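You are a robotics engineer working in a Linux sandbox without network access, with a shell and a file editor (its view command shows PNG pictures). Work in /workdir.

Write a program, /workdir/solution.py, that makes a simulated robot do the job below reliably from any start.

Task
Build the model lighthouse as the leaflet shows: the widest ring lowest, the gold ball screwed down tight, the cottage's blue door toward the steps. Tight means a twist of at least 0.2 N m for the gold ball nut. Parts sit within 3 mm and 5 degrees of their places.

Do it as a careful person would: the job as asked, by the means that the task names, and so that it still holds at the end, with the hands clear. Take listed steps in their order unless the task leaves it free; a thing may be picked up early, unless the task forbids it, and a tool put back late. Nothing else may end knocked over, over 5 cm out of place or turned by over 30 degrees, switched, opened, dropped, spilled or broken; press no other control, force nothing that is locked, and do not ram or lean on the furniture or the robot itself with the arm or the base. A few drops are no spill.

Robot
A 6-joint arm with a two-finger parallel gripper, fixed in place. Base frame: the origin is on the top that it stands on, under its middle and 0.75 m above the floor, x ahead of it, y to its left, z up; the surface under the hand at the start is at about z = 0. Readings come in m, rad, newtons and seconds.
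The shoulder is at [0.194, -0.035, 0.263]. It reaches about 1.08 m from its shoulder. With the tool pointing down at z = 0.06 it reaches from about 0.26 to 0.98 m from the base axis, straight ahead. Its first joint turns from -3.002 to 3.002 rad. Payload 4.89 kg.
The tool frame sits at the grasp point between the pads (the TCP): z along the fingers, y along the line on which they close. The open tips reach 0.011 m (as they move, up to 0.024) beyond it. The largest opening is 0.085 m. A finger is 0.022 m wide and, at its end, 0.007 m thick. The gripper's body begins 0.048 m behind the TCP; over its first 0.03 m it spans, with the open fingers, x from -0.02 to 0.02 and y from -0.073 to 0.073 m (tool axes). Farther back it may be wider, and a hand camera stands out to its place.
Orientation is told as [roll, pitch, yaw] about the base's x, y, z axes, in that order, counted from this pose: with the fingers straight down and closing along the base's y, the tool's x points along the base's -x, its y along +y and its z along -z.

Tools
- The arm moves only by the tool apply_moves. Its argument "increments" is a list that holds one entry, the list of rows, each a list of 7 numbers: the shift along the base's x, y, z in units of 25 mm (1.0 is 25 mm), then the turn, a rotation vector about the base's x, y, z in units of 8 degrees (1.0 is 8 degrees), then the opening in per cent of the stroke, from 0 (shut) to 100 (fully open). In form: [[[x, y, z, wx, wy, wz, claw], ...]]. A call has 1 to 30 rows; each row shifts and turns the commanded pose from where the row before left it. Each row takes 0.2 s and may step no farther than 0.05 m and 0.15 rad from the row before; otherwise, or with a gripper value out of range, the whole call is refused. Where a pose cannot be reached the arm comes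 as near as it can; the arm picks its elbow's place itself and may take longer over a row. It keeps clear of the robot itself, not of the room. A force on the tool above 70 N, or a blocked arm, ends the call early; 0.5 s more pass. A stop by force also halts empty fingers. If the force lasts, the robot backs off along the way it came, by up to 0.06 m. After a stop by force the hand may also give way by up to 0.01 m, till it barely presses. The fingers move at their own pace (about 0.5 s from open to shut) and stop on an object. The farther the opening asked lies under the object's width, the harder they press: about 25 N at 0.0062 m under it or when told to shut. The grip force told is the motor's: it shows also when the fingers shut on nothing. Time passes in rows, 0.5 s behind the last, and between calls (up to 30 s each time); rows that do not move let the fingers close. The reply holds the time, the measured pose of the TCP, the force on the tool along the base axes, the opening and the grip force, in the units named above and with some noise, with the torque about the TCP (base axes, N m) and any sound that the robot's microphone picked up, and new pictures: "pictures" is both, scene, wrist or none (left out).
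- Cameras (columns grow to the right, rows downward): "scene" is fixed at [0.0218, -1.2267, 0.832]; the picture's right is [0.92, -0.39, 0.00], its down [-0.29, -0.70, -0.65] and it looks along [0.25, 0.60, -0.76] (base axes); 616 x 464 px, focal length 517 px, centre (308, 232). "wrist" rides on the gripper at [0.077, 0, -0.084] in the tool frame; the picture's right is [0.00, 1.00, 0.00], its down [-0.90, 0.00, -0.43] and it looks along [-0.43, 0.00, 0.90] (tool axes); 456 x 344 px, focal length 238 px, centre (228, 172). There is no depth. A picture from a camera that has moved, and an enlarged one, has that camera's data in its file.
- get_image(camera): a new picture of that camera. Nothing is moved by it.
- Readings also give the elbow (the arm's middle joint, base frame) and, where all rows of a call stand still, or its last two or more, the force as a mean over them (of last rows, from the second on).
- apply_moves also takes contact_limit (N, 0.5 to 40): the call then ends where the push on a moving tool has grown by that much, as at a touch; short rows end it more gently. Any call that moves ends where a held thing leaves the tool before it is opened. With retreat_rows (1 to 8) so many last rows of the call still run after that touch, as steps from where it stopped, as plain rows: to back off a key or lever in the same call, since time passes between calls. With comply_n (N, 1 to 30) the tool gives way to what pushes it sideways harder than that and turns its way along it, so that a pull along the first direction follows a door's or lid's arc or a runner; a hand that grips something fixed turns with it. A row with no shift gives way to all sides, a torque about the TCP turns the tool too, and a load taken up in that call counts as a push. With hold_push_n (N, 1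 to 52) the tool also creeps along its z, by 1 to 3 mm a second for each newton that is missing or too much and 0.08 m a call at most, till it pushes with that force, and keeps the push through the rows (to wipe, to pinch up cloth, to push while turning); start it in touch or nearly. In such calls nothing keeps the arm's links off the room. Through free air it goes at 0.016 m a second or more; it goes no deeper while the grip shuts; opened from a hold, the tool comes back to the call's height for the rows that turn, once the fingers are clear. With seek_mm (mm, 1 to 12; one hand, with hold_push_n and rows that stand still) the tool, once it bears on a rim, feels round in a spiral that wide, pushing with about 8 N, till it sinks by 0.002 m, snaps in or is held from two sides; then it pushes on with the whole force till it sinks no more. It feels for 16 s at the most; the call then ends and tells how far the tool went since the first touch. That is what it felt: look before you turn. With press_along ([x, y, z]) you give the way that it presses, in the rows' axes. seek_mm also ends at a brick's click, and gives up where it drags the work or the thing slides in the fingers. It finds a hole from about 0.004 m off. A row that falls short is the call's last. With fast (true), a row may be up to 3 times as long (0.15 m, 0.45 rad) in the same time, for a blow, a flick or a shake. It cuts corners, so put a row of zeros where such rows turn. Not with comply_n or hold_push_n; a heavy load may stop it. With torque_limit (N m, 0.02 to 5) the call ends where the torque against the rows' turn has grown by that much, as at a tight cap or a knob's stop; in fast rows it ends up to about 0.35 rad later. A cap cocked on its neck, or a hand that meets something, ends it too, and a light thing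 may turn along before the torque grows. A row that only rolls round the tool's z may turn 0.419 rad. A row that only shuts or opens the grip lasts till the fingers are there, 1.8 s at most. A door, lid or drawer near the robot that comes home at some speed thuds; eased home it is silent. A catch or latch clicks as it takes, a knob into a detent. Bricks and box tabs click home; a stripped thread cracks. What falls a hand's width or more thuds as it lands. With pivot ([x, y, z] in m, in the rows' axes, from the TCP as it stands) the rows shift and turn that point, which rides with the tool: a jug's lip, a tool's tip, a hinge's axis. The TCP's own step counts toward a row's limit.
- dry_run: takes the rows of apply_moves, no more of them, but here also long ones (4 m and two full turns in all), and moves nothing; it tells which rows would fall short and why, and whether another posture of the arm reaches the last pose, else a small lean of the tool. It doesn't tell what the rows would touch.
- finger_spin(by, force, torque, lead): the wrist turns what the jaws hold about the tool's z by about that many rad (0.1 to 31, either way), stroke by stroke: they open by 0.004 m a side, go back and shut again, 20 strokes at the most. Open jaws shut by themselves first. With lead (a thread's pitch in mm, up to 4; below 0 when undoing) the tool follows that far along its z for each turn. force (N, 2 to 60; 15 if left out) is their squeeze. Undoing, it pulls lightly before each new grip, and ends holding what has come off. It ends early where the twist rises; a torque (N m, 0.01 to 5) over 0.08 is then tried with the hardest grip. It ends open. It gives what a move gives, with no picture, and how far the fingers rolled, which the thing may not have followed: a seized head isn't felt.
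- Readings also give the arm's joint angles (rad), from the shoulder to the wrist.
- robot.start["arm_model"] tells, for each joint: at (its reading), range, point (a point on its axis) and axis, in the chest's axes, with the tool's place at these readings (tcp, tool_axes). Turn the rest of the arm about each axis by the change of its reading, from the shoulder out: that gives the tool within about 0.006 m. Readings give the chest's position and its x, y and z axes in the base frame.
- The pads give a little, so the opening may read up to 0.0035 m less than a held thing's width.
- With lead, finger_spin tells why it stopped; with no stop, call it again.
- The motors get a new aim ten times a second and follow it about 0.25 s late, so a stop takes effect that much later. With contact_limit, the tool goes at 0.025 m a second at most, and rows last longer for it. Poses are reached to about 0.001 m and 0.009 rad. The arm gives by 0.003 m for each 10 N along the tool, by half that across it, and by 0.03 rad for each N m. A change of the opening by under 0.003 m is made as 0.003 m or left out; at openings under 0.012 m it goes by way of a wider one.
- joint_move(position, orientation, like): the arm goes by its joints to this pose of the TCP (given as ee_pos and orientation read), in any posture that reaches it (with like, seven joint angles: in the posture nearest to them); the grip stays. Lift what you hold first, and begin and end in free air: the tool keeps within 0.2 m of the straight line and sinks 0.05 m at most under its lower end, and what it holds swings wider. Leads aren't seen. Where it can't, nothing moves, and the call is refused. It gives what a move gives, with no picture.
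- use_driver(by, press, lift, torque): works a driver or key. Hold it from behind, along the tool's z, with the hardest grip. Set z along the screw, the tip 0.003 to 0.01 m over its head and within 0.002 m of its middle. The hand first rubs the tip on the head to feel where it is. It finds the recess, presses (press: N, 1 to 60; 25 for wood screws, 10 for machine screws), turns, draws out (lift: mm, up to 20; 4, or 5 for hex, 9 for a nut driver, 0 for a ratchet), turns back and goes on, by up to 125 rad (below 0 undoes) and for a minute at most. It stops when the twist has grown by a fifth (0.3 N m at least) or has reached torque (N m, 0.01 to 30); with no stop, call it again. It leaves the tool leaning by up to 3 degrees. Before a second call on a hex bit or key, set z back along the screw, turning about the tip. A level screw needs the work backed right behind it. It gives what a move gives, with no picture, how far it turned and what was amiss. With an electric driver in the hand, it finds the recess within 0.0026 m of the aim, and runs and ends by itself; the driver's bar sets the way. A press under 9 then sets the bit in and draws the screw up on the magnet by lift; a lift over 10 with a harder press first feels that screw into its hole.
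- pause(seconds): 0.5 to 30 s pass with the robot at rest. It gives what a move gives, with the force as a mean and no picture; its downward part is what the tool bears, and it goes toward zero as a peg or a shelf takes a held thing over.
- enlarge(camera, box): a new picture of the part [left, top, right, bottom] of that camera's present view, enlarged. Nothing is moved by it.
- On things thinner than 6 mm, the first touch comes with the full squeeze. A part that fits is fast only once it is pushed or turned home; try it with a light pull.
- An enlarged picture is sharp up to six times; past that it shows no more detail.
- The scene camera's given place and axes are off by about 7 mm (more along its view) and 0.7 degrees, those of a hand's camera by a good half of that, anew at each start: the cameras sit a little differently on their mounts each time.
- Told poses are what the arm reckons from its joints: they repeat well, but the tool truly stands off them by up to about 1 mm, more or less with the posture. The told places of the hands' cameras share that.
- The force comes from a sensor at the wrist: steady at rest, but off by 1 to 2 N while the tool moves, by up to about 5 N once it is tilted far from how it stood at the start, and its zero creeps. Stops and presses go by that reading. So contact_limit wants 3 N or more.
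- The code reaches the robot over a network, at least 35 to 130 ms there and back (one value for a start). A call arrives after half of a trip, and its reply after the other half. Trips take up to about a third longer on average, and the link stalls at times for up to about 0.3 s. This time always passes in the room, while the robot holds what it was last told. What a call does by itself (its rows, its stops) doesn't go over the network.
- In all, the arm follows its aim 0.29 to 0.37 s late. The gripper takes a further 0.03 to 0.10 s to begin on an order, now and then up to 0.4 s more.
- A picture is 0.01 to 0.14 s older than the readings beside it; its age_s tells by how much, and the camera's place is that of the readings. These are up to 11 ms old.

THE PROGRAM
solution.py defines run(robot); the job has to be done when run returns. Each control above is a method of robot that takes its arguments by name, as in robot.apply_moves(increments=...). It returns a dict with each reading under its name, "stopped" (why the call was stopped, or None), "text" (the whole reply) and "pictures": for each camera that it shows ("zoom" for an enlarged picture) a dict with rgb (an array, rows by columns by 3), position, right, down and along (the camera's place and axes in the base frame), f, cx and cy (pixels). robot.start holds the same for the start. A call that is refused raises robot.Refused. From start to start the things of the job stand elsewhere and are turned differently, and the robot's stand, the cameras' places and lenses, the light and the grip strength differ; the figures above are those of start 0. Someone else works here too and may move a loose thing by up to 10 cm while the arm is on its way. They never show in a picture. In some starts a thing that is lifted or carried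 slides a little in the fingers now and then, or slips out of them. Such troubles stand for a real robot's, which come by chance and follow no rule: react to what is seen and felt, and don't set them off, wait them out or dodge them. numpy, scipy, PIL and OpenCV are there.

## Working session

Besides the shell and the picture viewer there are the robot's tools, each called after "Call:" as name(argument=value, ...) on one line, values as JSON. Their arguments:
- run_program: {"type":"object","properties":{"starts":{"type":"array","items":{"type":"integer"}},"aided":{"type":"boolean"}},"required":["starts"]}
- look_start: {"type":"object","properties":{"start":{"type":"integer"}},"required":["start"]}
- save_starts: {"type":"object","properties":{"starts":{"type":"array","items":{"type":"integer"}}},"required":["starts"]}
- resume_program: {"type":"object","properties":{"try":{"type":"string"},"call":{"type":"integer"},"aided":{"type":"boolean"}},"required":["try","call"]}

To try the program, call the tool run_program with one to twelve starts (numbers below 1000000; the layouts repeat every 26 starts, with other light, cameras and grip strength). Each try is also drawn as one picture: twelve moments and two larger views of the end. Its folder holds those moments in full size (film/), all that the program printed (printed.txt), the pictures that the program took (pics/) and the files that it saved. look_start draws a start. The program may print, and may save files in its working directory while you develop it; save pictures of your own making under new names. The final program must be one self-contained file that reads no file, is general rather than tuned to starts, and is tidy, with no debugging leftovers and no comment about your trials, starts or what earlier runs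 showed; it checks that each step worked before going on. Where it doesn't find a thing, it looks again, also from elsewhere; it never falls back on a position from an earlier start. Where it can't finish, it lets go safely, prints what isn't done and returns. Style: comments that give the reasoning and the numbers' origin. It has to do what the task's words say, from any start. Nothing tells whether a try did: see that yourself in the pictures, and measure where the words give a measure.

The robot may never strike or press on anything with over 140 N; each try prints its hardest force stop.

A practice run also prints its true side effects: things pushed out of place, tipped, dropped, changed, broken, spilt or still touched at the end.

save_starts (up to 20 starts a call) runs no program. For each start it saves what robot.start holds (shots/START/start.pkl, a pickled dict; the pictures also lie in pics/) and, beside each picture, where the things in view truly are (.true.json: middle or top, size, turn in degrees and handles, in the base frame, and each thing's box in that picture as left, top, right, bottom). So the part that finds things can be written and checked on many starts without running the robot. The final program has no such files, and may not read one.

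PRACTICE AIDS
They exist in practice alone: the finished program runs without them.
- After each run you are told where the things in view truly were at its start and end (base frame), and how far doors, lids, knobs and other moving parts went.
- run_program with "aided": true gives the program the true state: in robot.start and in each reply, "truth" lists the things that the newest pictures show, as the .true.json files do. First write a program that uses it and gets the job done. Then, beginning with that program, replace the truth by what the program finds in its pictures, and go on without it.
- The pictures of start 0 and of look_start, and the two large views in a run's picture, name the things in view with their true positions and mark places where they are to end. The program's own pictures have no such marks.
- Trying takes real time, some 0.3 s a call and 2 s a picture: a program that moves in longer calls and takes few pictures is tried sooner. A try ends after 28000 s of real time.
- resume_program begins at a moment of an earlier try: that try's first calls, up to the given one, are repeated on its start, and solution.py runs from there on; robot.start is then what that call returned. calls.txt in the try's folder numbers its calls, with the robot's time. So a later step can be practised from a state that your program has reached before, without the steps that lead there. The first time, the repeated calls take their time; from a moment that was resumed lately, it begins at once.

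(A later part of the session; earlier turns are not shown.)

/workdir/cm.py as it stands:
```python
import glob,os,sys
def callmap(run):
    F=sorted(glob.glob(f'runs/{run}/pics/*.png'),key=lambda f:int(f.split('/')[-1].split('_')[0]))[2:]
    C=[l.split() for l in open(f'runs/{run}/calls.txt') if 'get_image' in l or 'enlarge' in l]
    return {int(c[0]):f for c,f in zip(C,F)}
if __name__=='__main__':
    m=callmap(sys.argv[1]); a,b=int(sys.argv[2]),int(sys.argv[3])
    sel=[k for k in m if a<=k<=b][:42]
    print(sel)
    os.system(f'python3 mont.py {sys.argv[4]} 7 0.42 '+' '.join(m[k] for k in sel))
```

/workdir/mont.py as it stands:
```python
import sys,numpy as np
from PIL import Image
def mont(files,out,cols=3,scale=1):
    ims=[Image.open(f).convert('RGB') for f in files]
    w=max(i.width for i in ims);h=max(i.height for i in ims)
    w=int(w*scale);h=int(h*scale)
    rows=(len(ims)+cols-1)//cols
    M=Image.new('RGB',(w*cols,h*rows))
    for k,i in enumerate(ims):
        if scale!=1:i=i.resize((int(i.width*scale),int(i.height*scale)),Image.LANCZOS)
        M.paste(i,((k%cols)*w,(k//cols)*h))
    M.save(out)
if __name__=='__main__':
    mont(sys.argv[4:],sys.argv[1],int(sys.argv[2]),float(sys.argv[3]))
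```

Call:
run_program(starts=[1048,1049,1050,1051,1052,1053,1054,1055,1056,1057,1058,1065])

```text
start 1048: the program ran to its end; ended at 1287 s after 542 calls; force stops 0; side effects: none; picture: runs/044_start1048/film.png
truly, at the start (base frame, m): grey model rock middle [0.096, -0.641, 0.112], turned -30.0 degrees; widest white tower ring middle [0.299, -0.223, 0.021], turned -150.0 degrees; wide red tower ring middle [0.098, -0.405, 0.021], turned 134.0 degrees; middle white tower ring middle [0.294, -0.385, 0.021], turned 7.0 degrees; narrow red tower ring middle [0.191, -0.271, 0.021], turned -85.0 degrees; narrowest white tower ring middle [0.12, -0.287, 0.021], turned 163.0 degrees; gallery middle [0.199, -0.358, 0.016], turned -85.0 degrees; yellow lens middle [0.216, -0.815, 0.02], turned 169.0 degrees; lantern glass middle [0.097, -0.882, 0.024], turned 172.0 degrees; round red roof middle [0.17, -0.927, 0.019], turned -97.0 degrees; white cottage middle [0.272, -0.826, 0.023], turned 149.0 degrees; cottage roof middle [0.271, -0.927, 0.025], turned 5.0 degrees; gold ball nut middle [0.067, -0.823, 0.02], turned 111.0 degrees; lighthouse ring board middle [0.195, -0.314, 0.004], turned -85.0 degrees
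truly, at the end (base frame, m): grey model rock middle [0.095, -0.639, 0.112], turned -31.0 degrees; widest white tower ring middle [0.065, -0.603, 0.037], turned 72.0 degrees; wide red tower ring middle [0.065, -0.603, 0.063], turned 155.0 degrees; middle white tower ring middle [0.065, -0.602, 0.089], turned -26.0 degrees; narrow red tower ring middle [0.065, -0.603, 0.115], turned -93.0 degrees; gallery middle [0.065, -0.602, 0.162], turned -107.0 degrees; lantern glass middle [0.065, -0.603, 0.175], turned 169.0 degrees; round red roof middle [0.065, -0.602, 0.201], turned -109.0 degrees; white cottage middle [0.147, -0.651, 0.039], turned -31.0 degrees; cottage roof middle [0.147, -0.651, 0.065], turned -31.0 degrees; gold ball nut middle [0.066, -0.602, 0.223], turned 98.0 degrees
truly, parts that move: mosquito heater switch turns from -7 (shut) to 7 (open) degrees: -7 at the start, -7 to -7 on the way, -7 at the end
Trouble with the round roof: it slipped out of the fingers.
The lighthouse is built, and its gold ball tightened to 0.35 N m.

start 1049: the program ran to its end; ended at 1079 s after 459 calls; force stops 0; side effects: none; picture: runs/044_start1049/film.png
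truly, at the start (base frame, m): grey model rock middle [0.231, -0.541, 0.112], turned -14.0 degrees; widest white tower ring middle [0.417, -0.217, 0.021], turned 60.0 degrees; wide red tower ring middle [0.22, -0.372, 0.019], turned -1.0 degrees; middle white tower ring middle [0.385, -0.314, 0.021], turned -90.0 degrees; narrow red tower ring middle [0.3, -0.226, 0.021], turned -90.0 degrees; narrowest white tower ring middle [0.172, -0.241, 0.021], turned -120.0 degrees; gallery middle [0.3, -0.314, 0.016], turned -90.0 degrees; yellow lens middle [0.183, -0.838, 0.02], turned -170.0 degrees; lantern glass middle [0.233, -0.89, 0.024], turned 147.0 degrees; round red roof middle [0.371, -0.838, 0.019], turned 104.0 degrees; white cottage middle [0.42, -0.758, 0.02], turned -106.0 degrees; cottage roof middle [0.385, -0.902, 0.025], turned 0.0 degrees; gold ball nut middle [0.182, -0.773, 0.02], turned 34.0 degrees; mosquito heater switch middle [0.51, -0.51, 0.025], turned to -7.0 degrees (shut -7.0, open 7.0); mosquito mat heater middle [0.558, -0.52, 0.028], turned -90.0 degrees; mosquito mat heater plug middle [0.688, -0.35, 0.15], turned -90.0 degrees
truly, at the end (base frame, m): grey model rock middle [0.23, -0.54, 0.112], turned -15.0 degrees; widest white tower ring middle [0.191, -0.513, 0.037], turned 32.0 degrees; wide red tower ring middle [0.191, -0.513, 0.063], turned 2.0 degrees; middle white tower ring middle [0.191, -0.512, 0.089], turned -120.0 degrees; narrow red tower ring middle [0.192, -0.513, 0.115], turned -106.0 degrees; gallery middle [0.191, -0.513, 0.162], turned -112.0 degrees; lantern glass middle [0.192, -0.514, 0.175], turned 152.0 degrees; round red roof middle [0.191, -0.513, 0.201], turned 106.0 degrees; white cottage middle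 [0.282, -0.537, 0.039], turned -14.0 degrees; cottage roof middle [0.282, -0.537, 0.065], turned -14.0 degrees; gold ball nut middle [0.191, -0.513, 0.223], turned 30.0 degrees; lighthouse ring board middle [0.3, -0.27, 0.004], turned -90.0 degrees
truly, parts that move: mosquito heater switch turns from -7 (shut) to 7 (open) degrees: -7 at the start, -7 to -7 on the way, -7 at the end; desk fan speed dial turns from 0 (shut) to 120 (open) degrees: 0 at the start, 0 to 0 on the way, 0 at the end
The lighthouse is built, and its gold ball tightened to 0.35 N m.

start 1050: the program ran to its end; ended at 1114 s after 473 calls; force stops 0; side effects: none; picture: runs/044_start1050/film.png
truly, at the start (base frame, m): grey model rock middle [0.233, -0.633, 0.112], turned -81.0 degrees; widest white tower ring middle [0.409, -0.254, 0.021], turned 81.0 degrees; wide red tower ring middle [0.166, -0.357, 0.021], turned -115.0 degrees; middle white tower ring middle [0.433, -0.362, 0.019], turned 67.0 degrees; narrow red tower ring middle [0.317, -0.258, 0.021], turned 25.0 degrees; narrowest white tower ring middle [0.16, -0.257, 0.02], turned -147.0 degrees; gallery middle [0.319, -0.365, 0.016], turned -39.0 degrees; yellow lens middle [0.195, -0.791, 0.02], turned 127.0 degrees; lantern glass middle [0.259, -0.815, 0.024], turned 176.0 degrees; round red roof middle [0.32, -0.829, 0.019], turned -173.0 degrees; white cottage middle [0.428, -0.779, 0.021], turned 98.0 degrees; cottage roof middle [0.417, -0.883, 0.025], turned 24.0 degrees; gold ball nut middle [0.322, -0.887, 0.02], turned -135.0 degrees; mosquito heater switch middle [0.51, -0.51, 0.025], turned to -7.0 degrees (shut -7.0, open 7.0); mosquito mat heater middle [0.558, -0.52, 0.028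], turned -90.0 degrees; mosquito mat heater plug middle [0.688, -0.35, 0.15], turned -90.0 degrees
truly, at the end (base frame, m): grey model rock middle [0.233, -0.631, 0.112], turned -81.0 degrees; widest white tower ring middle [0.243, -0.585, 0.037], turned 6.0 degrees; wide red tower ring middle [0.243, -0.584, 0.063], turned -107.0 degrees; middle white tower ring middle [0.243, -0.585, 0.089], turned 31.0 degrees; narrow red tower ring middle [0.243, -0.584, 0.115], turned 3.0 degrees; narrowest white tower ring middle [0.243, -0.585, 0.141], turned -154.0 degrees; gallery middle [0.243, -0.585, 0.162], turned -50.0 degrees; yellow lens middle [0.243, -0.584, 0.175], turned 141.0 degrees; lantern glass middle [0.243, -0.585, 0.175], turned -174.0 degrees; round red roof middle [0.243, -0.585, 0.201], turned -167.0 degrees; white cottage middle [0.258, -0.678, 0.039], turned -81.0 degrees; cottage roof middle [0.258, -0.678, 0.065], turned -81.0 degrees; gold ball nut middle [0.243, -0.585, 0.223], turned -148.0 degrees; lighthouse ring board middle [0.295, -0.295, 0.004], turned -90.0 degrees; mosquito mat heater plug middle [0.688, -0.35, 0.15], turned -90.0 degrees
truly, parts that move: mosquito heater switch turns from -7 (shut) to 7 (open) degrees: -7 at the start, -7 to -7 on the way, -7 at the end; desk fan vanes turns from 0 (shut) to 180 (open) degrees: 0 at the start, 0 to 0 on the way, 0 at the end; desk fan speed dial turns from 0 (shut) to 120 (open) degrees: 0 at the start, 0 to 0 on the way, 0 at the end
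The lighthouse is built, and its gold ball tightened to 0.35 N m.

start 1051: the program ran to its end; ended at 1116 s after 476 calls; force stops 0; side effects: none; picture: runs/044_start1051/film.png
truly, at the start (base frame, m): grey model rock middle [0.242, -0.615, 0.112], turned -106.0 degrees; widest white tower ring middle [0.415, -0.266, 0.021], turned 23.0 degrees; wide red tower ring middle [0.194, -0.419, 0.02], turned -166.0 degrees; middle white tower ring middle [0.406, -0.4, 0.021], turned 59.0 degrees; narrow red tower ring middle [0.292, -0.276, 0.021], turned -89.0 degrees; narrowest white tower ring middle [0.207, -0.278, 0.021], turned -89.0 degrees; gallery middle [0.294, -0.364, 0.016], turned -89.0 degrees; yellow lens middle [0.19, -0.876, 0.02], turned 8.0 degrees; lantern glass middle [0.185, -0.948, 0.024], turned 86.0 degrees; round red roof middle [0.303, -0.889, 0.019], turned 20.0 degrees; white cottage middle [0.429, -0.833, 0.021], turned -49.0 degrees; cottage roof middle [0.419, -0.919, 0.025], turned 104.0 degrees; gold ball nut middle [0.143, -0.768, 0.013], turned 37.0 degrees; lighthouse ring board middle [0.293, -0.32, 0.004], turned -89.0 degrees; mosquito heater switch middle [0.51, -0.56, 0.025], turned to -7.0 degrees (shut -7.0, open 7.0); mosquito mat heater middle [0.558, -0.57, 0.028], turned -90.0 degrees
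truly, at the end (base frame, m): grey model rock middle [0.242, -0.614, 0.112], turned -106.0 degrees; widest white tower ring middle [0.271, -0.577, 0.037], turned -2.0 degrees; wide red tower ring middle [0.271, -0.577, 0.063], turned -151.0 degrees; middle white tower ring middle [0.271, -0.577, 0.089], turned 50.0 degrees; narrow red tower ring middle [0.272, -0.576, 0.115], turned -100.0 degrees; narrowest white tower ring middle [0.271, -0.577, 0.141], turned -73.0 degrees; gallery middle [0.271, -0.577, 0.162], turned -93.0 degrees; yellow lens middle [0.271, -0.577, 0.175], turned 33.0 degrees; lantern glass middle [0.272, -0.578, 0.175], turned 91.0 degrees; round red roof middle [0.271, -0.577, 0.201], turned 18.0 degrees; white cottage middle [0.245, -0.666, 0.039], turned -107.0 degrees; cottage roof middle [0.245, -0.666, 0.065], turned -106.0 degrees; gold ball nut middle [0.271, -0.576, 0.223], turned -62.0 degrees; lighthouse ring board middle [0.293, -0.32, 0.004], turned -89.0 degrees
truly, parts that move: mosquito heater switch turns from -7 (shut) to 7 (open) degrees: -7 at the start, -7 to -7 on the way, -7 at the end; desk fan vanes turns from 0 (shut) to 180 (open) degrees: 0 at the start, 0 to 0 on the way, 0 at the end; desk fan speed dial turns from 0 (shut) to 120 (open) degrees: 0 at the start, 0 to 0 on the way, 0 at the end
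The lighthouse is built, and its gold ball tightened to 0.35 N m.

start 1052: the program ran to its end; ended at 1250 s after 526 calls; force stops 0; side effects: none; picture: runs/044_start1052/film.png
truly, at the start (base frame, m): grey model rock middle [0.094, -0.641, 0.112], turned 134.0 degrees; widest white tower ring middle [0.32, -0.258, 0.021], turned -91.0 degrees; wide red tower ring middle [0.058, -0.352, 0.018], turned -21.0 degrees; middle white tower ring middle [0.341, -0.356, 0.019], turned -140.0 degrees; narrow red tower ring middle [0.2, -0.292, 0.021], turned 3.0 degrees; narrowest white tower ring middle [0.066, -0.273, 0.02], turned -7.0 degrees; gallery middle [0.164, -0.379, 0.016], turned 145.0 degrees; yellow lens middle [0.358, -0.846, 0.009], turned 94.0 degrees; lantern glass middle [0.131, -0.923, 0.024], turned -6.0 degrees; round red roof middle [0.082, -0.83, 0.019], turned -19.0 degrees; white cottage middle [0.285, -0.863, 0.023], turned 0.0 degrees; cottage roof middle [0.285, -0.952, 0.025], turned 0.0 degrees; gold ball nut middle [0.211, -0.89, 0.02], turned -73.0 degrees; lighthouse ring board middle [0.202, -0.319, 0.004], turned -90.0 degrees
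truly, at the end (base frame, m): grey model rock middle [0.095, -0.641, 0.112], turned 134.0 degrees; widest white tower ring middle [0.113, -0.686, 0.037], turned -18.0 degrees; wide red tower ring middle [0.113, -0.686, 0.063], turned 51.0 degrees; middle white tower ring middle [0.113, -0.686, 0.089], turned -172.0 degrees; narrow red tower ring middle [0.113, -0.686, 0.115], turned 6.0 degrees; narrowest white tower ring middle [0.113, -0.686, 0.141], turned 98.0 degrees; gallery middle [0.113, -0.686, 0.162], turned 144.0 degrees; yellow lens middle [0.113, -0.686, 0.175], turned 69.0 degrees; lantern glass middle [0.113, -0.687, 0.175], turned 18.0 degrees; round red roof middle [0.113, -0.686, 0.201], turned -120.0 degrees; white cottage middle [0.048, -0.617, 0.039], turned 134.0 degrees; cottage roof middle [0.047, -0.617, 0.065], turned -46.0 degrees; gold ball nut middle [0.113, -0.685, 0.223], turned -84.0 degrees; lighthouse ring board middle [0.202, -0.319, 0.004], turned -90.0 degrees; desk fan vanes middle [0.345, 0.01, 0.265], turned to 0.0 degrees (shut 0.0, open 180.0)
truly, parts that move: desk fan vanes turns from 0 (shut) to 180 (open) degrees: 0 at the start, 0 to 0 on the way, 0 at the end; mosquito heater switch turns from -7 (shut) to 7 (open) degrees: -7 at the start, -7 to -7 on the way, -7 at the end; desk fan speed dial turns from 0 (shut) to 120 (open) degrees: 0 at the start, 0 to 0 on the way, 0 at the end
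Trouble with the cottage: it slipped out of the fingers.
Trouble with the round roof: it slipped out of the fingers.
The lighthouse is built, and its gold ball tightened to 0.35 N m.

start 1053: the program ran to its end; ended at 1245 s after 536 calls; force stops 0; side effects: none; picture: runs/044_start1053/film.png
truly, at the start (base frame, m): grey model rock middle [0.582, -0.28, 0.112], turned -147.0 degrees; widest white tower ring middle [0.507, 0.103, 0.021], turned -69.0 degrees; wide red tower ring middle [0.413, -0.122, 0.021], turned -56.0 degrees; middle white tower ring middle [0.557, 0.022, 0.021], turned 163.0 degrees; narrow red tower ring middle [0.452, -0.006, 0.021], turned -65.0 degrees; narrowest white tower ring middle [0.363, -0.049, 0.021], turned -56.0 degrees; gallery middle [0.483, -0.074, 0.016], turned -56.0 degrees; yellow lens middle [0.712, -0.462, 0.02], turned -32.0 degrees; lantern glass middle [0.754, -0.504, 0.024], turned -51.0 degrees; round red roof middle [0.82, -0.403, 0.019], turned -45.0 degrees; white cottage middle [0.877, -0.296, 0.023], turned -167.0 degrees; cottage roof middle [0.945, -0.401, 0.025], turned 45.0 degrees; gold ball nut middle [0.779, -0.556, 0.012], turned 67.0 degrees; mosquito mat heater plug middle [0.769, 0.204, 0.15], turned -45.0 degrees; mosquito mat heater cord middle [0.775, 0.138, 0.027]; mosquito heater switch middle [0.757, -0.035, 0.025], turned to -7.0 degrees (shut -7.0, open 7.0)
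truly, at the end (base frame, m): grey model rock middle [0.584, -0.28, 0.112], turned -147.0 degrees; widest white tower ring middle [0.631, -0.27, 0.037], turned -140.0 degrees; wide red tower ring middle [0.631, -0.27, 0.063], turned -65.0 degrees; middle white tower ring middle [0.63, -0.271, 0.089], turned 126.0 degrees; narrow red tower ring middle [0.631, -0.271, 0.115], turned -90.0 degrees; narrowest white tower ring middle [0.63, -0.271, 0.141], turned -60.0 degrees; gallery middle [0.631, -0.271, 0.162], turned -81.0 degrees; lantern glass middle [0.631, -0.271, 0.175], turned -50.0 degrees; round red roof middle [0.63, -0.271, 0.201], turned -54.0 degrees; white cottage middle [0.551, -0.321, 0.039], turned -147.0 degrees; cottage roof middle [0.551, -0.321, 0.065], turned 33.0 degrees; gold ball nut middle [0.63, -0.27, 0.223], turned 156.0 degrees; lighthouse ring board middle [0.458, -0.038, 0.004], turned -56.0 degrees
truly, parts that move: mosquito heater switch turns from -7 (shut) to 7 (open) degrees: -7 at the start, -7 to -7 on the way, -7 at the end; desk fan speed dial turns from 0 (shut) to 120 (open) degrees: 0 at the start, 0 to 0 on the way, 0 at the end
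Trouble with the middle white ring: it slipped out of the fingers.
Trouble with the middle white ring: it slipped out of the fingers.
The lighthouse is built, and its gold ball tightened to 0.35 N m.

start 1054: the program ran to its end; ended at 1088 s after 458 calls; force stops 0; side effects: none; picture: runs/044_start1054/film.png
truly, at the start (base frame, m): grey model rock middle [0.222, -0.578, 0.112], turned -132.0 degrees; widest white tower ring middle [0.386, -0.217, 0.021], turned -22.0 degrees; wide red tower ring middle [0.196, -0.329, 0.021], turned -93.0 degrees; middle white tower ring middle [0.418, -0.368, 0.019], turned 40.0 degrees; narrow red tower ring middle [0.285, -0.245, 0.021], turned -93.0 degrees; narrowest white tower ring middle [0.2, -0.241, 0.021], turned -93.0 degrees; gallery middle [0.281, -0.333, 0.016], turned -93.0 degrees; yellow lens middle [0.241, -0.773, 0.02], turned -94.0 degrees; lantern glass middle [0.179, -0.846, 0.024], turned 111.0 degrees; round red roof middle [0.295, -0.868, 0.019], turned -88.0 degrees; white cottage middle [0.4, -0.76, 0.021], turned -120.0 degrees; cottage roof middle [0.385, -0.902, 0.025], turned 0.0 degrees; gold ball nut middle [0.387, -0.831, 0.02], turned -120.0 degrees; mosquito mat heater plug middle [0.688, -0.35, 0.15], turned -90.0 degrees; mosquito heater switch middle [0.51, -0.51, 0.025], turned to -7.0 degrees (shut -7.0, open 7.0); mosquito mat heater middle [0.558, -0.52, 0.028], turned -90.0 degrees
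truly, at the end (base frame, m): grey model rock middle [0.223, -0.576, 0.112], turned -131.0 degrees; widest white tower ring middle [0.265, -0.554, 0.037], turned 15.0 degrees; wide red tower ring middle [0.265, -0.554, 0.063], turned -98.0 degrees; middle white tower ring middle [0.265, -0.554, 0.089], turned -1.0 degrees; narrow red tower ring middle [0.265, -0.554, 0.115], turned -102.0 degrees; narrowest white tower ring middle [0.265, -0.554, 0.141], turned -90.0 degrees; gallery middle [0.265, -0.554, 0.162], turned -108.0 degrees; lantern glass middle [0.265, -0.555, 0.175], turned 122.0 degrees; round red roof middle [0.265, -0.554, 0.201], turned -84.0 degrees; white cottage middle [0.203, -0.624, 0.039], turned -131.0 degrees; cottage roof middle [0.203, -0.624, 0.065], turned 49.0 degrees; gold ball nut middle [0.265, -0.554, 0.223], turned -141.0 degrees; lighthouse ring board middle [0.283, -0.289, 0.004], turned -93.0 degrees
truly, parts that move: mosquito heater switch turns from -7 (shut) to 7 (open) degrees: -7 at the start, -7 to -7 on the way, -7 at the end
The lighthouse is built, and its gold ball tightened to 0.35 N m.

start 1055: the program ran to its end; ended at 1063 s after 453 calls; force stops 0; side effects: none; picture: runs/044_start1055/film.png
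truly, at the start (base frame, m): grey model rock middle [0.244, -0.642, 0.112], turned -39.0 degrees; widest white tower ring middle [0.401, -0.228, 0.021], turned 133.0 degrees; wide red tower ring middle [0.168, -0.382, 0.021], turned -133.0 degrees; middle white tower ring middle [0.392, -0.414, 0.019], turned -146.0 degrees; narrow red tower ring middle [0.291, -0.276, 0.021], turned -88.0 degrees; narrowest white tower ring middle [0.206, -0.278, 0.021], turned -88.0 degrees; gallery middle [0.294, -0.364, 0.016], turned -88.0 degrees; yellow lens middle [0.321, -0.906, 0.02], turned 155.0 degrees; lantern glass middle [0.228, -0.902, 0.024], turned -10.0 degrees; round red roof middle [0.287, -0.837, 0.019], turned -90.0 degrees; white cottage middle [0.388, -0.818, 0.023], turned 90.0 degrees; cottage roof middle [0.377, -0.924, 0.025], turned 0.0 degrees; gold ball nut middle [0.171, -0.886, 0.02], turned -160.0 degrees; lighthouse ring board middle [0.293, -0.32, 0.004], turned -88.0 degrees
truly, at the end (base frame, m): grey model rock middle [0.243, -0.641, 0.112], turned -39.0 degrees; widest white tower ring middle [0.219, -0.6, 0.037], turned 39.0 degrees; wide red tower ring middle [0.219, -0.6, 0.063], turned -97.0 degrees; middle white tower ring middle [0.219, -0.601, 0.089], turned -158.0 degrees; narrow red tower ring middle [0.219, -0.601, 0.115], turned -107.0 degrees; gallery middle [0.219, -0.601, 0.162], turned -99.0 degrees; lantern glass middle [0.218, -0.601, 0.175], turned 0.0 degrees; round red roof middle [0.219, -0.6, 0.201], turned -85.0 degrees; white cottage middle [0.292, -0.659, 0.039], turned -39.0 degrees; cottage roof middle [0.291, -0.659, 0.065], turned -38.0 degrees; gold ball nut middle [0.219, -0.6, 0.223], turned -156.0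 degrees
truly, parts that move: mosquito heater switch turns from -7 (shut) to 7 (open) degrees: -7 at the start, -7 to -7 on the way, -7 at the end
The lighthouse is built, and its gold ball tightened to 0.35 N m.

start 1056: the program ran to its end; ended at 1093 s after 469 calls; force stops 1, the hardest at 70 N; side effects: none; picture: runs/044_start1056/film.png
truly, at the start (base frame, m): grey model rock middle [0.237, -0.639, 0.112], turned -58.0 degrees; widest white tower ring middle [0.42, -0.242, 0.02], turned 53.0 degrees; wide red tower ring middle [0.157, -0.417, 0.019], turned 100.0 degrees; middle white tower ring middle [0.384, -0.38, 0.021], turned -90.0 degrees; narrow red tower ring middle [0.299, -0.292, 0.021], turned -90.0 degrees; narrowest white tower ring middle [0.198, -0.342, 0.021], turned -131.0 degrees; gallery middle [0.299, -0.38, 0.016], turned -90.0 degrees; yellow lens middle [0.217, -0.821, 0.02], turned -123.0 degrees; lantern glass middle [0.239, -0.925, 0.024], turned -94.0 degrees; round red roof middle [0.309, -0.845, 0.019], turned 116.0 degrees; white cottage middle [0.382, -0.841, 0.023], turned 1.0 degrees; cottage roof middle [0.424, -0.914, 0.025], turned 103.0 degrees; gold ball nut middle [0.168, -0.833, 0.02], turned -150.0 degrees; desk fan plug middle [0.688, -0.17, 0.15], turned -90.0 degrees; mosquito mat heater plug middle [0.688, -0.4, 0.15], turned -90.0 degrees; desk fan vanes middle [0.445, 0.01, 0.265], turned to 0.0 degrees (shut 0.0, open 180.0)
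truly, at the end (base frame, m): grey model rock middle [0.236, -0.632, 0.112], turned -54.0 degrees; widest white tower ring middle [0.223, -0.587, 0.037], turned -58.0 degrees; wide red tower ring middle [0.223, -0.587, 0.063], turned 135.0 degrees; middle white tower ring middle [0.223, -0.587, 0.089], turned -110.0 degrees; narrow red tower ring middle [0.223, -0.587, 0.115], turned -94.0 degrees; narrowest white tower ring middle [0.223, -0.587, 0.141], turned -131.0 degrees; gallery middle [0.223, -0.587, 0.162], turned -107.0 degrees; yellow lens middle [0.223, -0.587, 0.175], turned -107.0 degrees; lantern glass middle [0.224, -0.588, 0.175], turned -86.0 degrees; round red roof middle [0.223, -0.586, 0.201], turned 106.0 degrees; white cottage middle [0.279, -0.663, 0.039], turned -54.0 degrees; cottage roof middle [0.278, -0.663, 0.065], turned -54.0 degrees; gold ball nut middle [0.224, -0.586, 0.223], turned -150.0 degrees; lighthouse ring board middle [0.299, -0.336, 0.004], turned -90.0 degrees; desk fan vanes middle [0.445, 0.01, 0.265], turned to 0.0 degrees (shut 0.0, open 180.0)
truly, parts that move: desk fan vanes turns from 0 (shut) to 180 (open) degrees: 0 at the start, 0 to 0 on the way, 0 at the end; mosquito heater switch turns from -7 (shut) to 7 (open) degrees: -7 at the start, -7 to -7 on the way, -7 at the end; desk fan speed dial turns from 0 (shut) to 120 (open) degrees: 0 at the start, 0 to 0 on the way, 0 at the end
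Trouble with the round roof: the fingers missed it.
The lighthouse is built, and its gold ball tightened to 0.35 N m.

start 1057: the program ran to its end; ended at 1203 s after 502 calls; force stops 0; side effects: none; picture: runs/044_start1057/film.png
truly, at the start (base frame, m): grey model rock middle [0.184, -0.577, 0.112], turned 54.0 degrees; widest white tower ring middle [0.385, -0.226, 0.021], turned -90.0 degrees; wide red tower ring middle [0.194, -0.352, 0.021], turned 139.0 degrees; middle white tower ring middle [0.425, -0.328, 0.021], turned 166.0 degrees; narrow red tower ring middle [0.277, -0.244, 0.021], turned 177.0 degrees; narrowest white tower ring middle [0.165, -0.274, 0.02], turned -1.0 degrees; gallery middle [0.3, -0.314, 0.016], turned -90.0 degrees; yellow lens middle [0.196, -0.733, 0.009], turned 26.0 degrees; lantern glass middle [0.252, -0.888, 0.024], turned 109.0 degrees; round red roof middle [0.28, -0.805, 0.019], turned -180.0 degrees; white cottage middle [0.396, -0.811, 0.023], turned -2.0 degrees; cottage roof middle [0.393, -0.9, 0.025], turned -2.0 degrees; gold ball nut middle [0.312, -0.899, 0.02], turned -164.0 degrees; lighthouse ring board middle [0.3, -0.27, 0.004], turned -90.0 degrees
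truly, at the end (base frame, m): grey model rock middle [0.183, -0.577, 0.112], turned 53.0 degrees; widest white tower ring middle [0.142, -0.603, 0.037], turned -122.0 degrees; wide red tower ring middle [0.143, -0.603, 0.063], turned 128.0 degrees; middle white tower ring middle [0.143, -0.602, 0.089], turned 127.0 degrees; narrow red tower ring middle [0.142, -0.602, 0.115], turned 159.0 degrees; narrowest white tower ring middle [0.143, -0.603, 0.141], turned -22.0 degrees; gallery middle [0.143, -0.603, 0.162], turned -118.0 degrees; yellow lens middle [0.143, -0.603, 0.175], turned 64.0 degrees; lantern glass middle [0.142, -0.603, 0.175], turned 105.0 degrees; round red roof middle [0.143, -0.603, 0.201], turned 174.0 degrees; white cottage middle [0.199, -0.527, 0.039], turned 53.0 degrees; cottage roof middle [0.199, -0.528, 0.065], turned 53.0 degrees; gold ball nut middle [0.143, -0.602, 0.223], turned 124.0 degrees; lighthouse ring board middle [0.3, -0.27, 0.004], turned -90.0 degrees
truly, parts that move: desk fan vanes turns from 0 (shut) to 180 (open) degrees: 0 at the start, 0 to 0 on the way, 0 at the end; mosquito heater switch turns from -7 (shut) to 7 (open) degrees: -7 at the start, -7 to -7 on the way, -7 at the end
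The lighthouse is built, and its gold ball tightened to 0.35 N m.

start 1058: the program ran to its end; ended at 1226 s after 512 calls; force stops 0; side effects: none; picture: runs/044_start1058/film.png
truly, at the start (base frame, m): grey model rock middle [0.547, -0.271, 0.112], turned -128.0 degrees; widest white tower ring middle [0.44, 0.125, 0.02], turned -127.0 degrees; wide red tower ring middle [0.4, -0.138, 0.021], turned 135.0 degrees; middle white tower ring middle [0.518, 0.069, 0.021], turned 172.0 degrees; narrow red tower ring middle [0.44, -0.011, 0.021], turned 82.0 degrees; narrowest white tower ring middle [0.347, -0.043, 0.021], turned -45.0 degrees; gallery middle [0.548, -0.04, 0.015], turned 165.0 degrees; yellow lens middle [0.728, -0.49, 0.02], turned 167.0 degrees; lantern glass middle [0.799, -0.496, 0.024], turned -111.0 degrees; round red roof middle [0.773, -0.386, 0.019], turned 168.0 degrees; white cottage middle [0.817, -0.325, 0.022], turned 153.0 degrees; cottage roof middle [0.927, -0.387, 0.025], turned 3.0 degrees; gold ball nut middle [0.862, -0.472, 0.02], turned -43.0 degrees; desk fan vanes middle [0.307, 0.322, 0.265], turned to 0.0 degrees (shut 0.0, open 180.0); desk fan plug middle [0.607, 0.366, 0.15], turned -45.0 degrees; lighthouse ring board middle [0.438, -0.014, 0.004], turned -45.0 degrees
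truly, at the end (base frame, m): grey model rock middle [0.548, -0.27, 0.112], turned -128.0 degrees; widest white tower ring middle [0.589, -0.246, 0.037], turned -135.0 degrees; wide red tower ring middle [0.589, -0.246, 0.063], turned 149.0 degrees; middle white tower ring middle [0.589, -0.246, 0.089], turned 141.0 degrees; narrow red tower ring middle [0.589, -0.246, 0.115], turned 61.0 degrees; narrowest white tower ring middle [0.589, -0.246, 0.141], turned -45.0 degrees; gallery middle [0.589, -0.245, 0.162], turned 6.0 degrees; lantern glass middle [0.59, -0.246, 0.175], turned -110.0 degrees; round red roof middle [0.59, -0.246, 0.201], turned 173.0 degrees; white cottage middle [0.531, -0.32, 0.039], turned -128.0 degrees; cottage roof middle [0.531, -0.32, 0.065], turned 52.0 degrees; gold ball nut middle [0.589, -0.246, 0.223], turned -14.0 degrees; lighthouse ring board middle [0.438, -0.014, 0.004], turned -45.0 degrees
truly, parts that move: desk fan vanes turns from 0 (shut) to 180 (open) degrees: 0 at the start, 0 to 0 on the way, 0 at the end; mosquito heater switch turns from -7 (shut) to 7 (open) degrees: -7 at the start, -7 to -7 on the way, -7 at the end
Trouble with the lens: the fingers missed it.
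The lighthouse is built, and its gold ball tightened to 0.35 N m.

start 1065: the program ran to its end; ended at 2701 s after 1130 calls; force stops 0; side effects: none; picture: runs/044_start1065/film.png
truly, at the start (base frame, m): grey model rock middle [0.18, -0.561, 0.112], turned 71.0 degrees; widest white tower ring middle [0.397, -0.213, 0.021], turned -119.0 degrees; wide red tower ring middle [0.167, -0.344, 0.021], turned 179.0 degrees; middle white tower ring middle [0.38, -0.348, 0.021], turned 136.0 degrees; narrow red tower ring middle [0.304, -0.239, 0.021], turned 26.0 degrees; narrowest white tower ring middle [0.195, -0.233, 0.021], turned -90.0 degrees; gallery middle [0.283, -0.363, 0.016], turned 119.0 degrees; yellow lens middle [0.236, -0.765, 0.02], turned -73.0 degrees; lantern glass middle [0.223, -0.884, 0.024], turned -86.0 degrees; round red roof middle [0.301, -0.792, 0.019], turned -86.0 degrees; white cottage middle [0.391, -0.784, 0.023], turned 4.0 degrees; cottage roof middle [0.397, -0.872, 0.025], turned 4.0 degrees; gold ball nut middle [0.271, -0.853, 0.02], turned -73.0 degrees; lighthouse ring board middle [0.281, -0.276, 0.004], turned -90.0 degrees; mosquito heater switch middle [0.51, -0.51, 0.025], turned to -7.0 degrees (shut -7.0, open 7.0); mosquito mat heater middle [0.558, -0.52, 0.028], turned -90.0 degrees
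truly, at the end (base frame, m): grey model rock middle [0.178, -0.562, 0.112], turned 69.0 degrees; widest white tower ring middle [0.147, -0.598, 0.037], turned -137.0 degrees; wide red tower ring middle [0.146, -0.598, 0.063], turned -162.0 degrees; middle white tower ring middle [0.146, -0.598, 0.089], turned 103.0 degrees; narrow red tower ring middle [0.146, -0.598, 0.115], turned 7.0 degrees; narrowest white tower ring middle [0.147, -0.598, 0.141], turned -101.0 degrees; gallery middle [0.146, -0.599, 0.162], turned 101.0 degrees; lantern glass middle [0.146, -0.6, 0.175], turned -85.0 degrees; round red roof middle [0.146, -0.598, 0.201], turned -92.0 degrees; white cottage middle [0.18, -0.51, 0.039], turned 70.0 degrees; cottage roof middle [0.18, -0.511, 0.065], turned 70.0 degrees; gold ball nut middle [0.147, -0.598, 0.223], turned 13.0 degrees; lighthouse ring board middle [0.281, -0.276, 0.004], turned -90.0 degrees
truly, parts that move: mosquito heater switch turns from -7 (shut) to 7 (open) degrees: -7 at the start, -7 to -7 on the way, -7 at the end; desk fan speed dial turns from 0 (shut) to 120 (open) degrees: 0 at the start, 0 to 0 on the way, 0 at the end
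Trouble with the narrowest white ring: the fingers missed it.
Trouble with the gold ball nut: it slipped out of the fingers.
Trouble with the gold ball nut: it slipped out of the fingers.
Trouble with the gold ball nut: it slipped out of the fingers.
The lighthouse is built, and its gold ball tightened to 0.35 N m.
```

```bash
cd /workdir && head -5 runs/044_start1056/calls.txt; grep -v "get_image\|enlarge" runs/044_start1056/calls.txt | grep -i "stop\|force\|spin" | cut -c1-200 | tail -30; cat src/e_arm.py | sed -n 75,200p
```

```text
1 1.4 s apply_moves
2 3.1 s apply_moves
3 5.7 s apply_moves
4 5.9 s get_image
5 8.7 s apply_moves
456 973.8 s finger_spin
457 1035.4 s finger_spin
458 1069.8 s finger_spin
    """Poses a row apart along which the joints turn evenly, with a gentle start and end."""
    first, last = joints_for(start), joints_for(goal)
    shares = np.linspace(0, 1, 21)
    poses = [skeleton(first + s * (last - first))[0] for s in shares]
    done = np.r_[0, np.cumsum([effort(a, b) for a, b in zip(poses, poses[1:])])] + 1e-9 * shares
    speeds = np.r_[0.5, np.ones(max(int(np.ceil(done[-1])) - 1, 0)), 0.5]
    marks = np.interp(np.cumsum(speeds) / speeds.sum() * done[-1], done, shares)
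    return [skeleton(first + s * (last - first))[0] for s in marks]


class Mishap(Exception):
    """A step went wrong; it may be tried again after a new look."""


class Blocked(Mishap):
    """The arm could not get to a pose."""


class Lost(Mishap):
    """The whole table has been looked over in vain."""


class Arm:
    """The robot's controls, in terms of tool poses.

    `tool` is the measured pose and `aim` the commanded one, from which rows are counted."""

    def __init__(self, robot):
        self.robot = robot
        self.asked_opening, self.holding = robot.start["opening"], False
        self.heard_thud = False
        self.read(robot.start)

    def read(self, reply, aim=None):
        rot = Rotation.from_euler("xyz", reply["orientation"]).as_matrix() @ DOWNWARD
        self.tool, self.opening, self.reply = pose(rot, reply["ee_pos"]), reply["opening"], reply
        self.heard_thud |= "thud" in reply["text"]
        # The arm halts up to 1 mm from its aim, anew each time, and ignores smaller corrections. So the
        # aim is only drawn toward the reading by a part, which takes out what a stop has left of an offset.
        if aim is None or reply["stopped"] or effort(aim, self.tool) > 0.15:
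            self.aim = self.tool
        else:
            self.aim = nudged(aim, 0.2 * step_between(aim, self.tool))
        # The fingers stop on what they hold, short of the opening asked.
        if self.holding and (self.opening < self.asked_opening + 1.5 * MM or "left the tool" in str(reply["stopped"])):
            self.holding = False
            raise Mishap("it slipped out of the fingers")
        return reply["stopped"]

    def follow(self, poses, rest=1, **options):
        """Go through these poses and stand still for `rest` rows. Returns why it stopped, if it did."""
        poses = poses + poses[-1:] * rest
        claw = min(100 * self.asked_opening / STROKE, 100)
        for first in range(0, len(poses), 30):
            some = poses[first:first + 30]
            rows = [(step_between(a, b) / np.repeat([0.025, 8 * DEG], 3)).tolist() + [claw]
                    for a, b in zip([self.aim] + some, some)]
            stopped = self.read(self.robot.apply_moves(increments=[rows], **options), some[-1])
            if stopped or effort(self.tool, some[-1]) > 0.5:
                return stopped or "the pose is out of reach"
        return None

    def line(self, goal, speed=0.1, **options):
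        """A straight move at that speed (m/s); a row lasts 0.2 s."""
        step = step_between(self.aim, goal)
        count = int(max(np.linalg.norm(step[:3]) / (0.2 * speed), effort(self.aim, goal))) + 1
        return self.follow([nudged(self.aim, step * k / count) for k in range(1, count + 1)], **options)

    def open_to(self, opening):
        self.asked_opening, self.holding = float(np.clip(opening, 0, STROKE)), False
        self.follow([self.aim], rest=0)

    def grip(self, width, excess):
        """Shut with the full force, and tell whether something of that width, or up to `excess` more, is held.

        The pads give by up to 3.5 mm, so a right grip reads a little under the width."""
        self.open_to(width - 10 * MM)
        self.holding = width - 4.5 * MM < self.opening < width + excess
        return self.holding

    def touch_down(self, goal, force, speed=WALK):
        """Go toward the goal until the tool touches something. Tells whether it did.

        The force reading jumps by 2 N as the arm moves, so a touch counts when a second try gets no farther."""
        for _ in range(3):
            before = self.tool
            if not self.line(goal, speed, contact_limit=force):
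                return False
            if gap(before, self.tool)[0] < 1.5 * MM:
                break
        return True

    def spin(self, **options):
        """Screw with the wrist, stroke by stroke; it ends with the fingers open. Returns why it stopped."""
        self.holding = False
        stopped = self.read(self.robot.finger_spin(**options))
        self.asked_opening = self.opening
        return stopped

    def probe_round(self, first):
        """Lift the held part, which has caught on top of its guide, and try it a little aside, in widening rings
        from that azimuth on. Tells whether it got into the guide: it has sunk, or is held from the side.

        Sliding it so far under pressure would tip the light rock by its rod."""
        caught, load = self.aim, np.array(self.reply["ft_force"])
        # A bore takes the rod's chamfered end from 1.5 mm off, so the tries lie no farther apart.
        for radius, count in ((1.35 * MM, 6), (2.7 * MM, 8), (4 * MM, 12)):
            for k in range(count):
                azimuth = first + np.pi * (k % 2 + 2 * (k // 2) / count)    # opposite sides by turns
                over = shifted(caught, radius * level(azimuth) + 2 * MM * UP)
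                self.follow([shifted(self.aim, (over[2, 3] - self.aim[2, 3]) * UP), over], rest=0)
                if np.linalg.norm((self.reply["ft_force"] - load)[:2]) > 2.2:   # in free air it stays under 1.5 N
                    note("   held aside", mm(radius), k, self.reply["ft_force"])
                    self.line(shifted(caught, 2 * MM * UP))
                    return True
                self.line(shifted(over, -7 * MM * UP), CREEP, contact_limit=6)
                note("   probe", mm(radius), k, mm(self.tool[:3, 3] - caught[:3, 3]), self.reply["ft_force"], bool(self.reply["stopped"]))
                if self.tool[2, 3] < caught[2, 3] - 2.5 * MM:
                    return True
        return False

    def feel_down(self):
        """Press down lightly and feel round in a small spiral until the held part sinks."""
        self.follow([self.aim] * 5, hold_push_n=6, seek_mm=3, press_along=[0, 0, -1])
        note("   seek", str(self.reply["stopped"])[18:120], self.reply["ft_force"])
        self.aim = self.tool
```

```bash
cd /workdir && sed -n 365,469p runs/044_start1056/calls.txt | awk '{printf "%s:%s:%s ", $1,$2,substr($4,1,3)}'; echo; python3 cm.py 044_start1056 355 469 v/m.png
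```

```text
365:750.7:app 366:750.8:enl 367:752.8:app 368:753.0:enl 369:759.8:app 370:765.2:app 371:766.8:app 372:768.0:app 373:769.6:app 374:772.9:app 375:773.0:enl 376:775.5:app 377:775.6:enl 378:780.1:app 379:780.2:get 380:780.8:enl 381:785.1:app 382:785.2:enl 383:788.0:app 384:791.4:app 385:791.5:enl 386:792.6:app 387:795.6:app 388:796.5:app 389:798.2:app 390:799.7:app 391:803.6:app 392:803.7:get 393:804.5:enl 394:808.3:app 395:808.4:enl 396:811.4:app 397:815.1:app 398:815.2:enl 399:816.4:app 400:819.1:app 401:820.3:app 402:820.4:enl 403:822.1:app 404:822.2:enl 405:825.4:app 406:825.5:enl 407:827.7:app 408:827.8:enl 409:829.9:app 410:830.0:enl 411:832.0:app 412:832.0:enl 413:836.1:app 414:837.5:app 415:837.6:enl 416:847.1:app 417:848.6:app 418:849.8:app 419:851.4:app 420:854.5:app 421:854.6:enl 422:857.1:app 423:857.2:enl 424:861.1:app 425:861.2:get 426:861.7:enl 427:865.2:app 428:865.3:enl 429:870.3:app 430:870.5:enl 431:878.7:app 432:882.2:app 433:882.4:enl 434:883.5:app 435:886.2:app 436:887.8:app 437:887.9:enl 438:889.8:app 439:889.9:enl 440:892.6:app 441:892.7:enl 442:894.9:app 443:895.0:enl 444:897.1:app 445:897.2:enl 446:899.2:app 447:899.3:enl 448:900.9:app 449:901.0:enl 450:903.3:app 451:904.7:app 452:904.8:enl 453:906.3:app 454:908.2:app 455:909.8:app 456:973.8:fin 457:1035.4:fin 458:1069.8:fin 459:1070.8:app 460:1072.4:app 461:1075.2:app 462:1075.3:enl 463:1077.8:app 464:1077.9:enl 465:1082.8:app 466:1082.9:enl 467:1088.7:app 468:1088.8:enl 469:1093.0:app 
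[358, 360, 362, 364, 366, 368, 375, 377, 379, 380, 382, 385, 392, 393, 395, 398, 402, 404, 406, 408, 410, 412, 415, 421, 423, 425, 426, 428, 430, 433, 437, 439, 441, 443, 445, 447, 449, 452, 462, 464, 466, 468]
```

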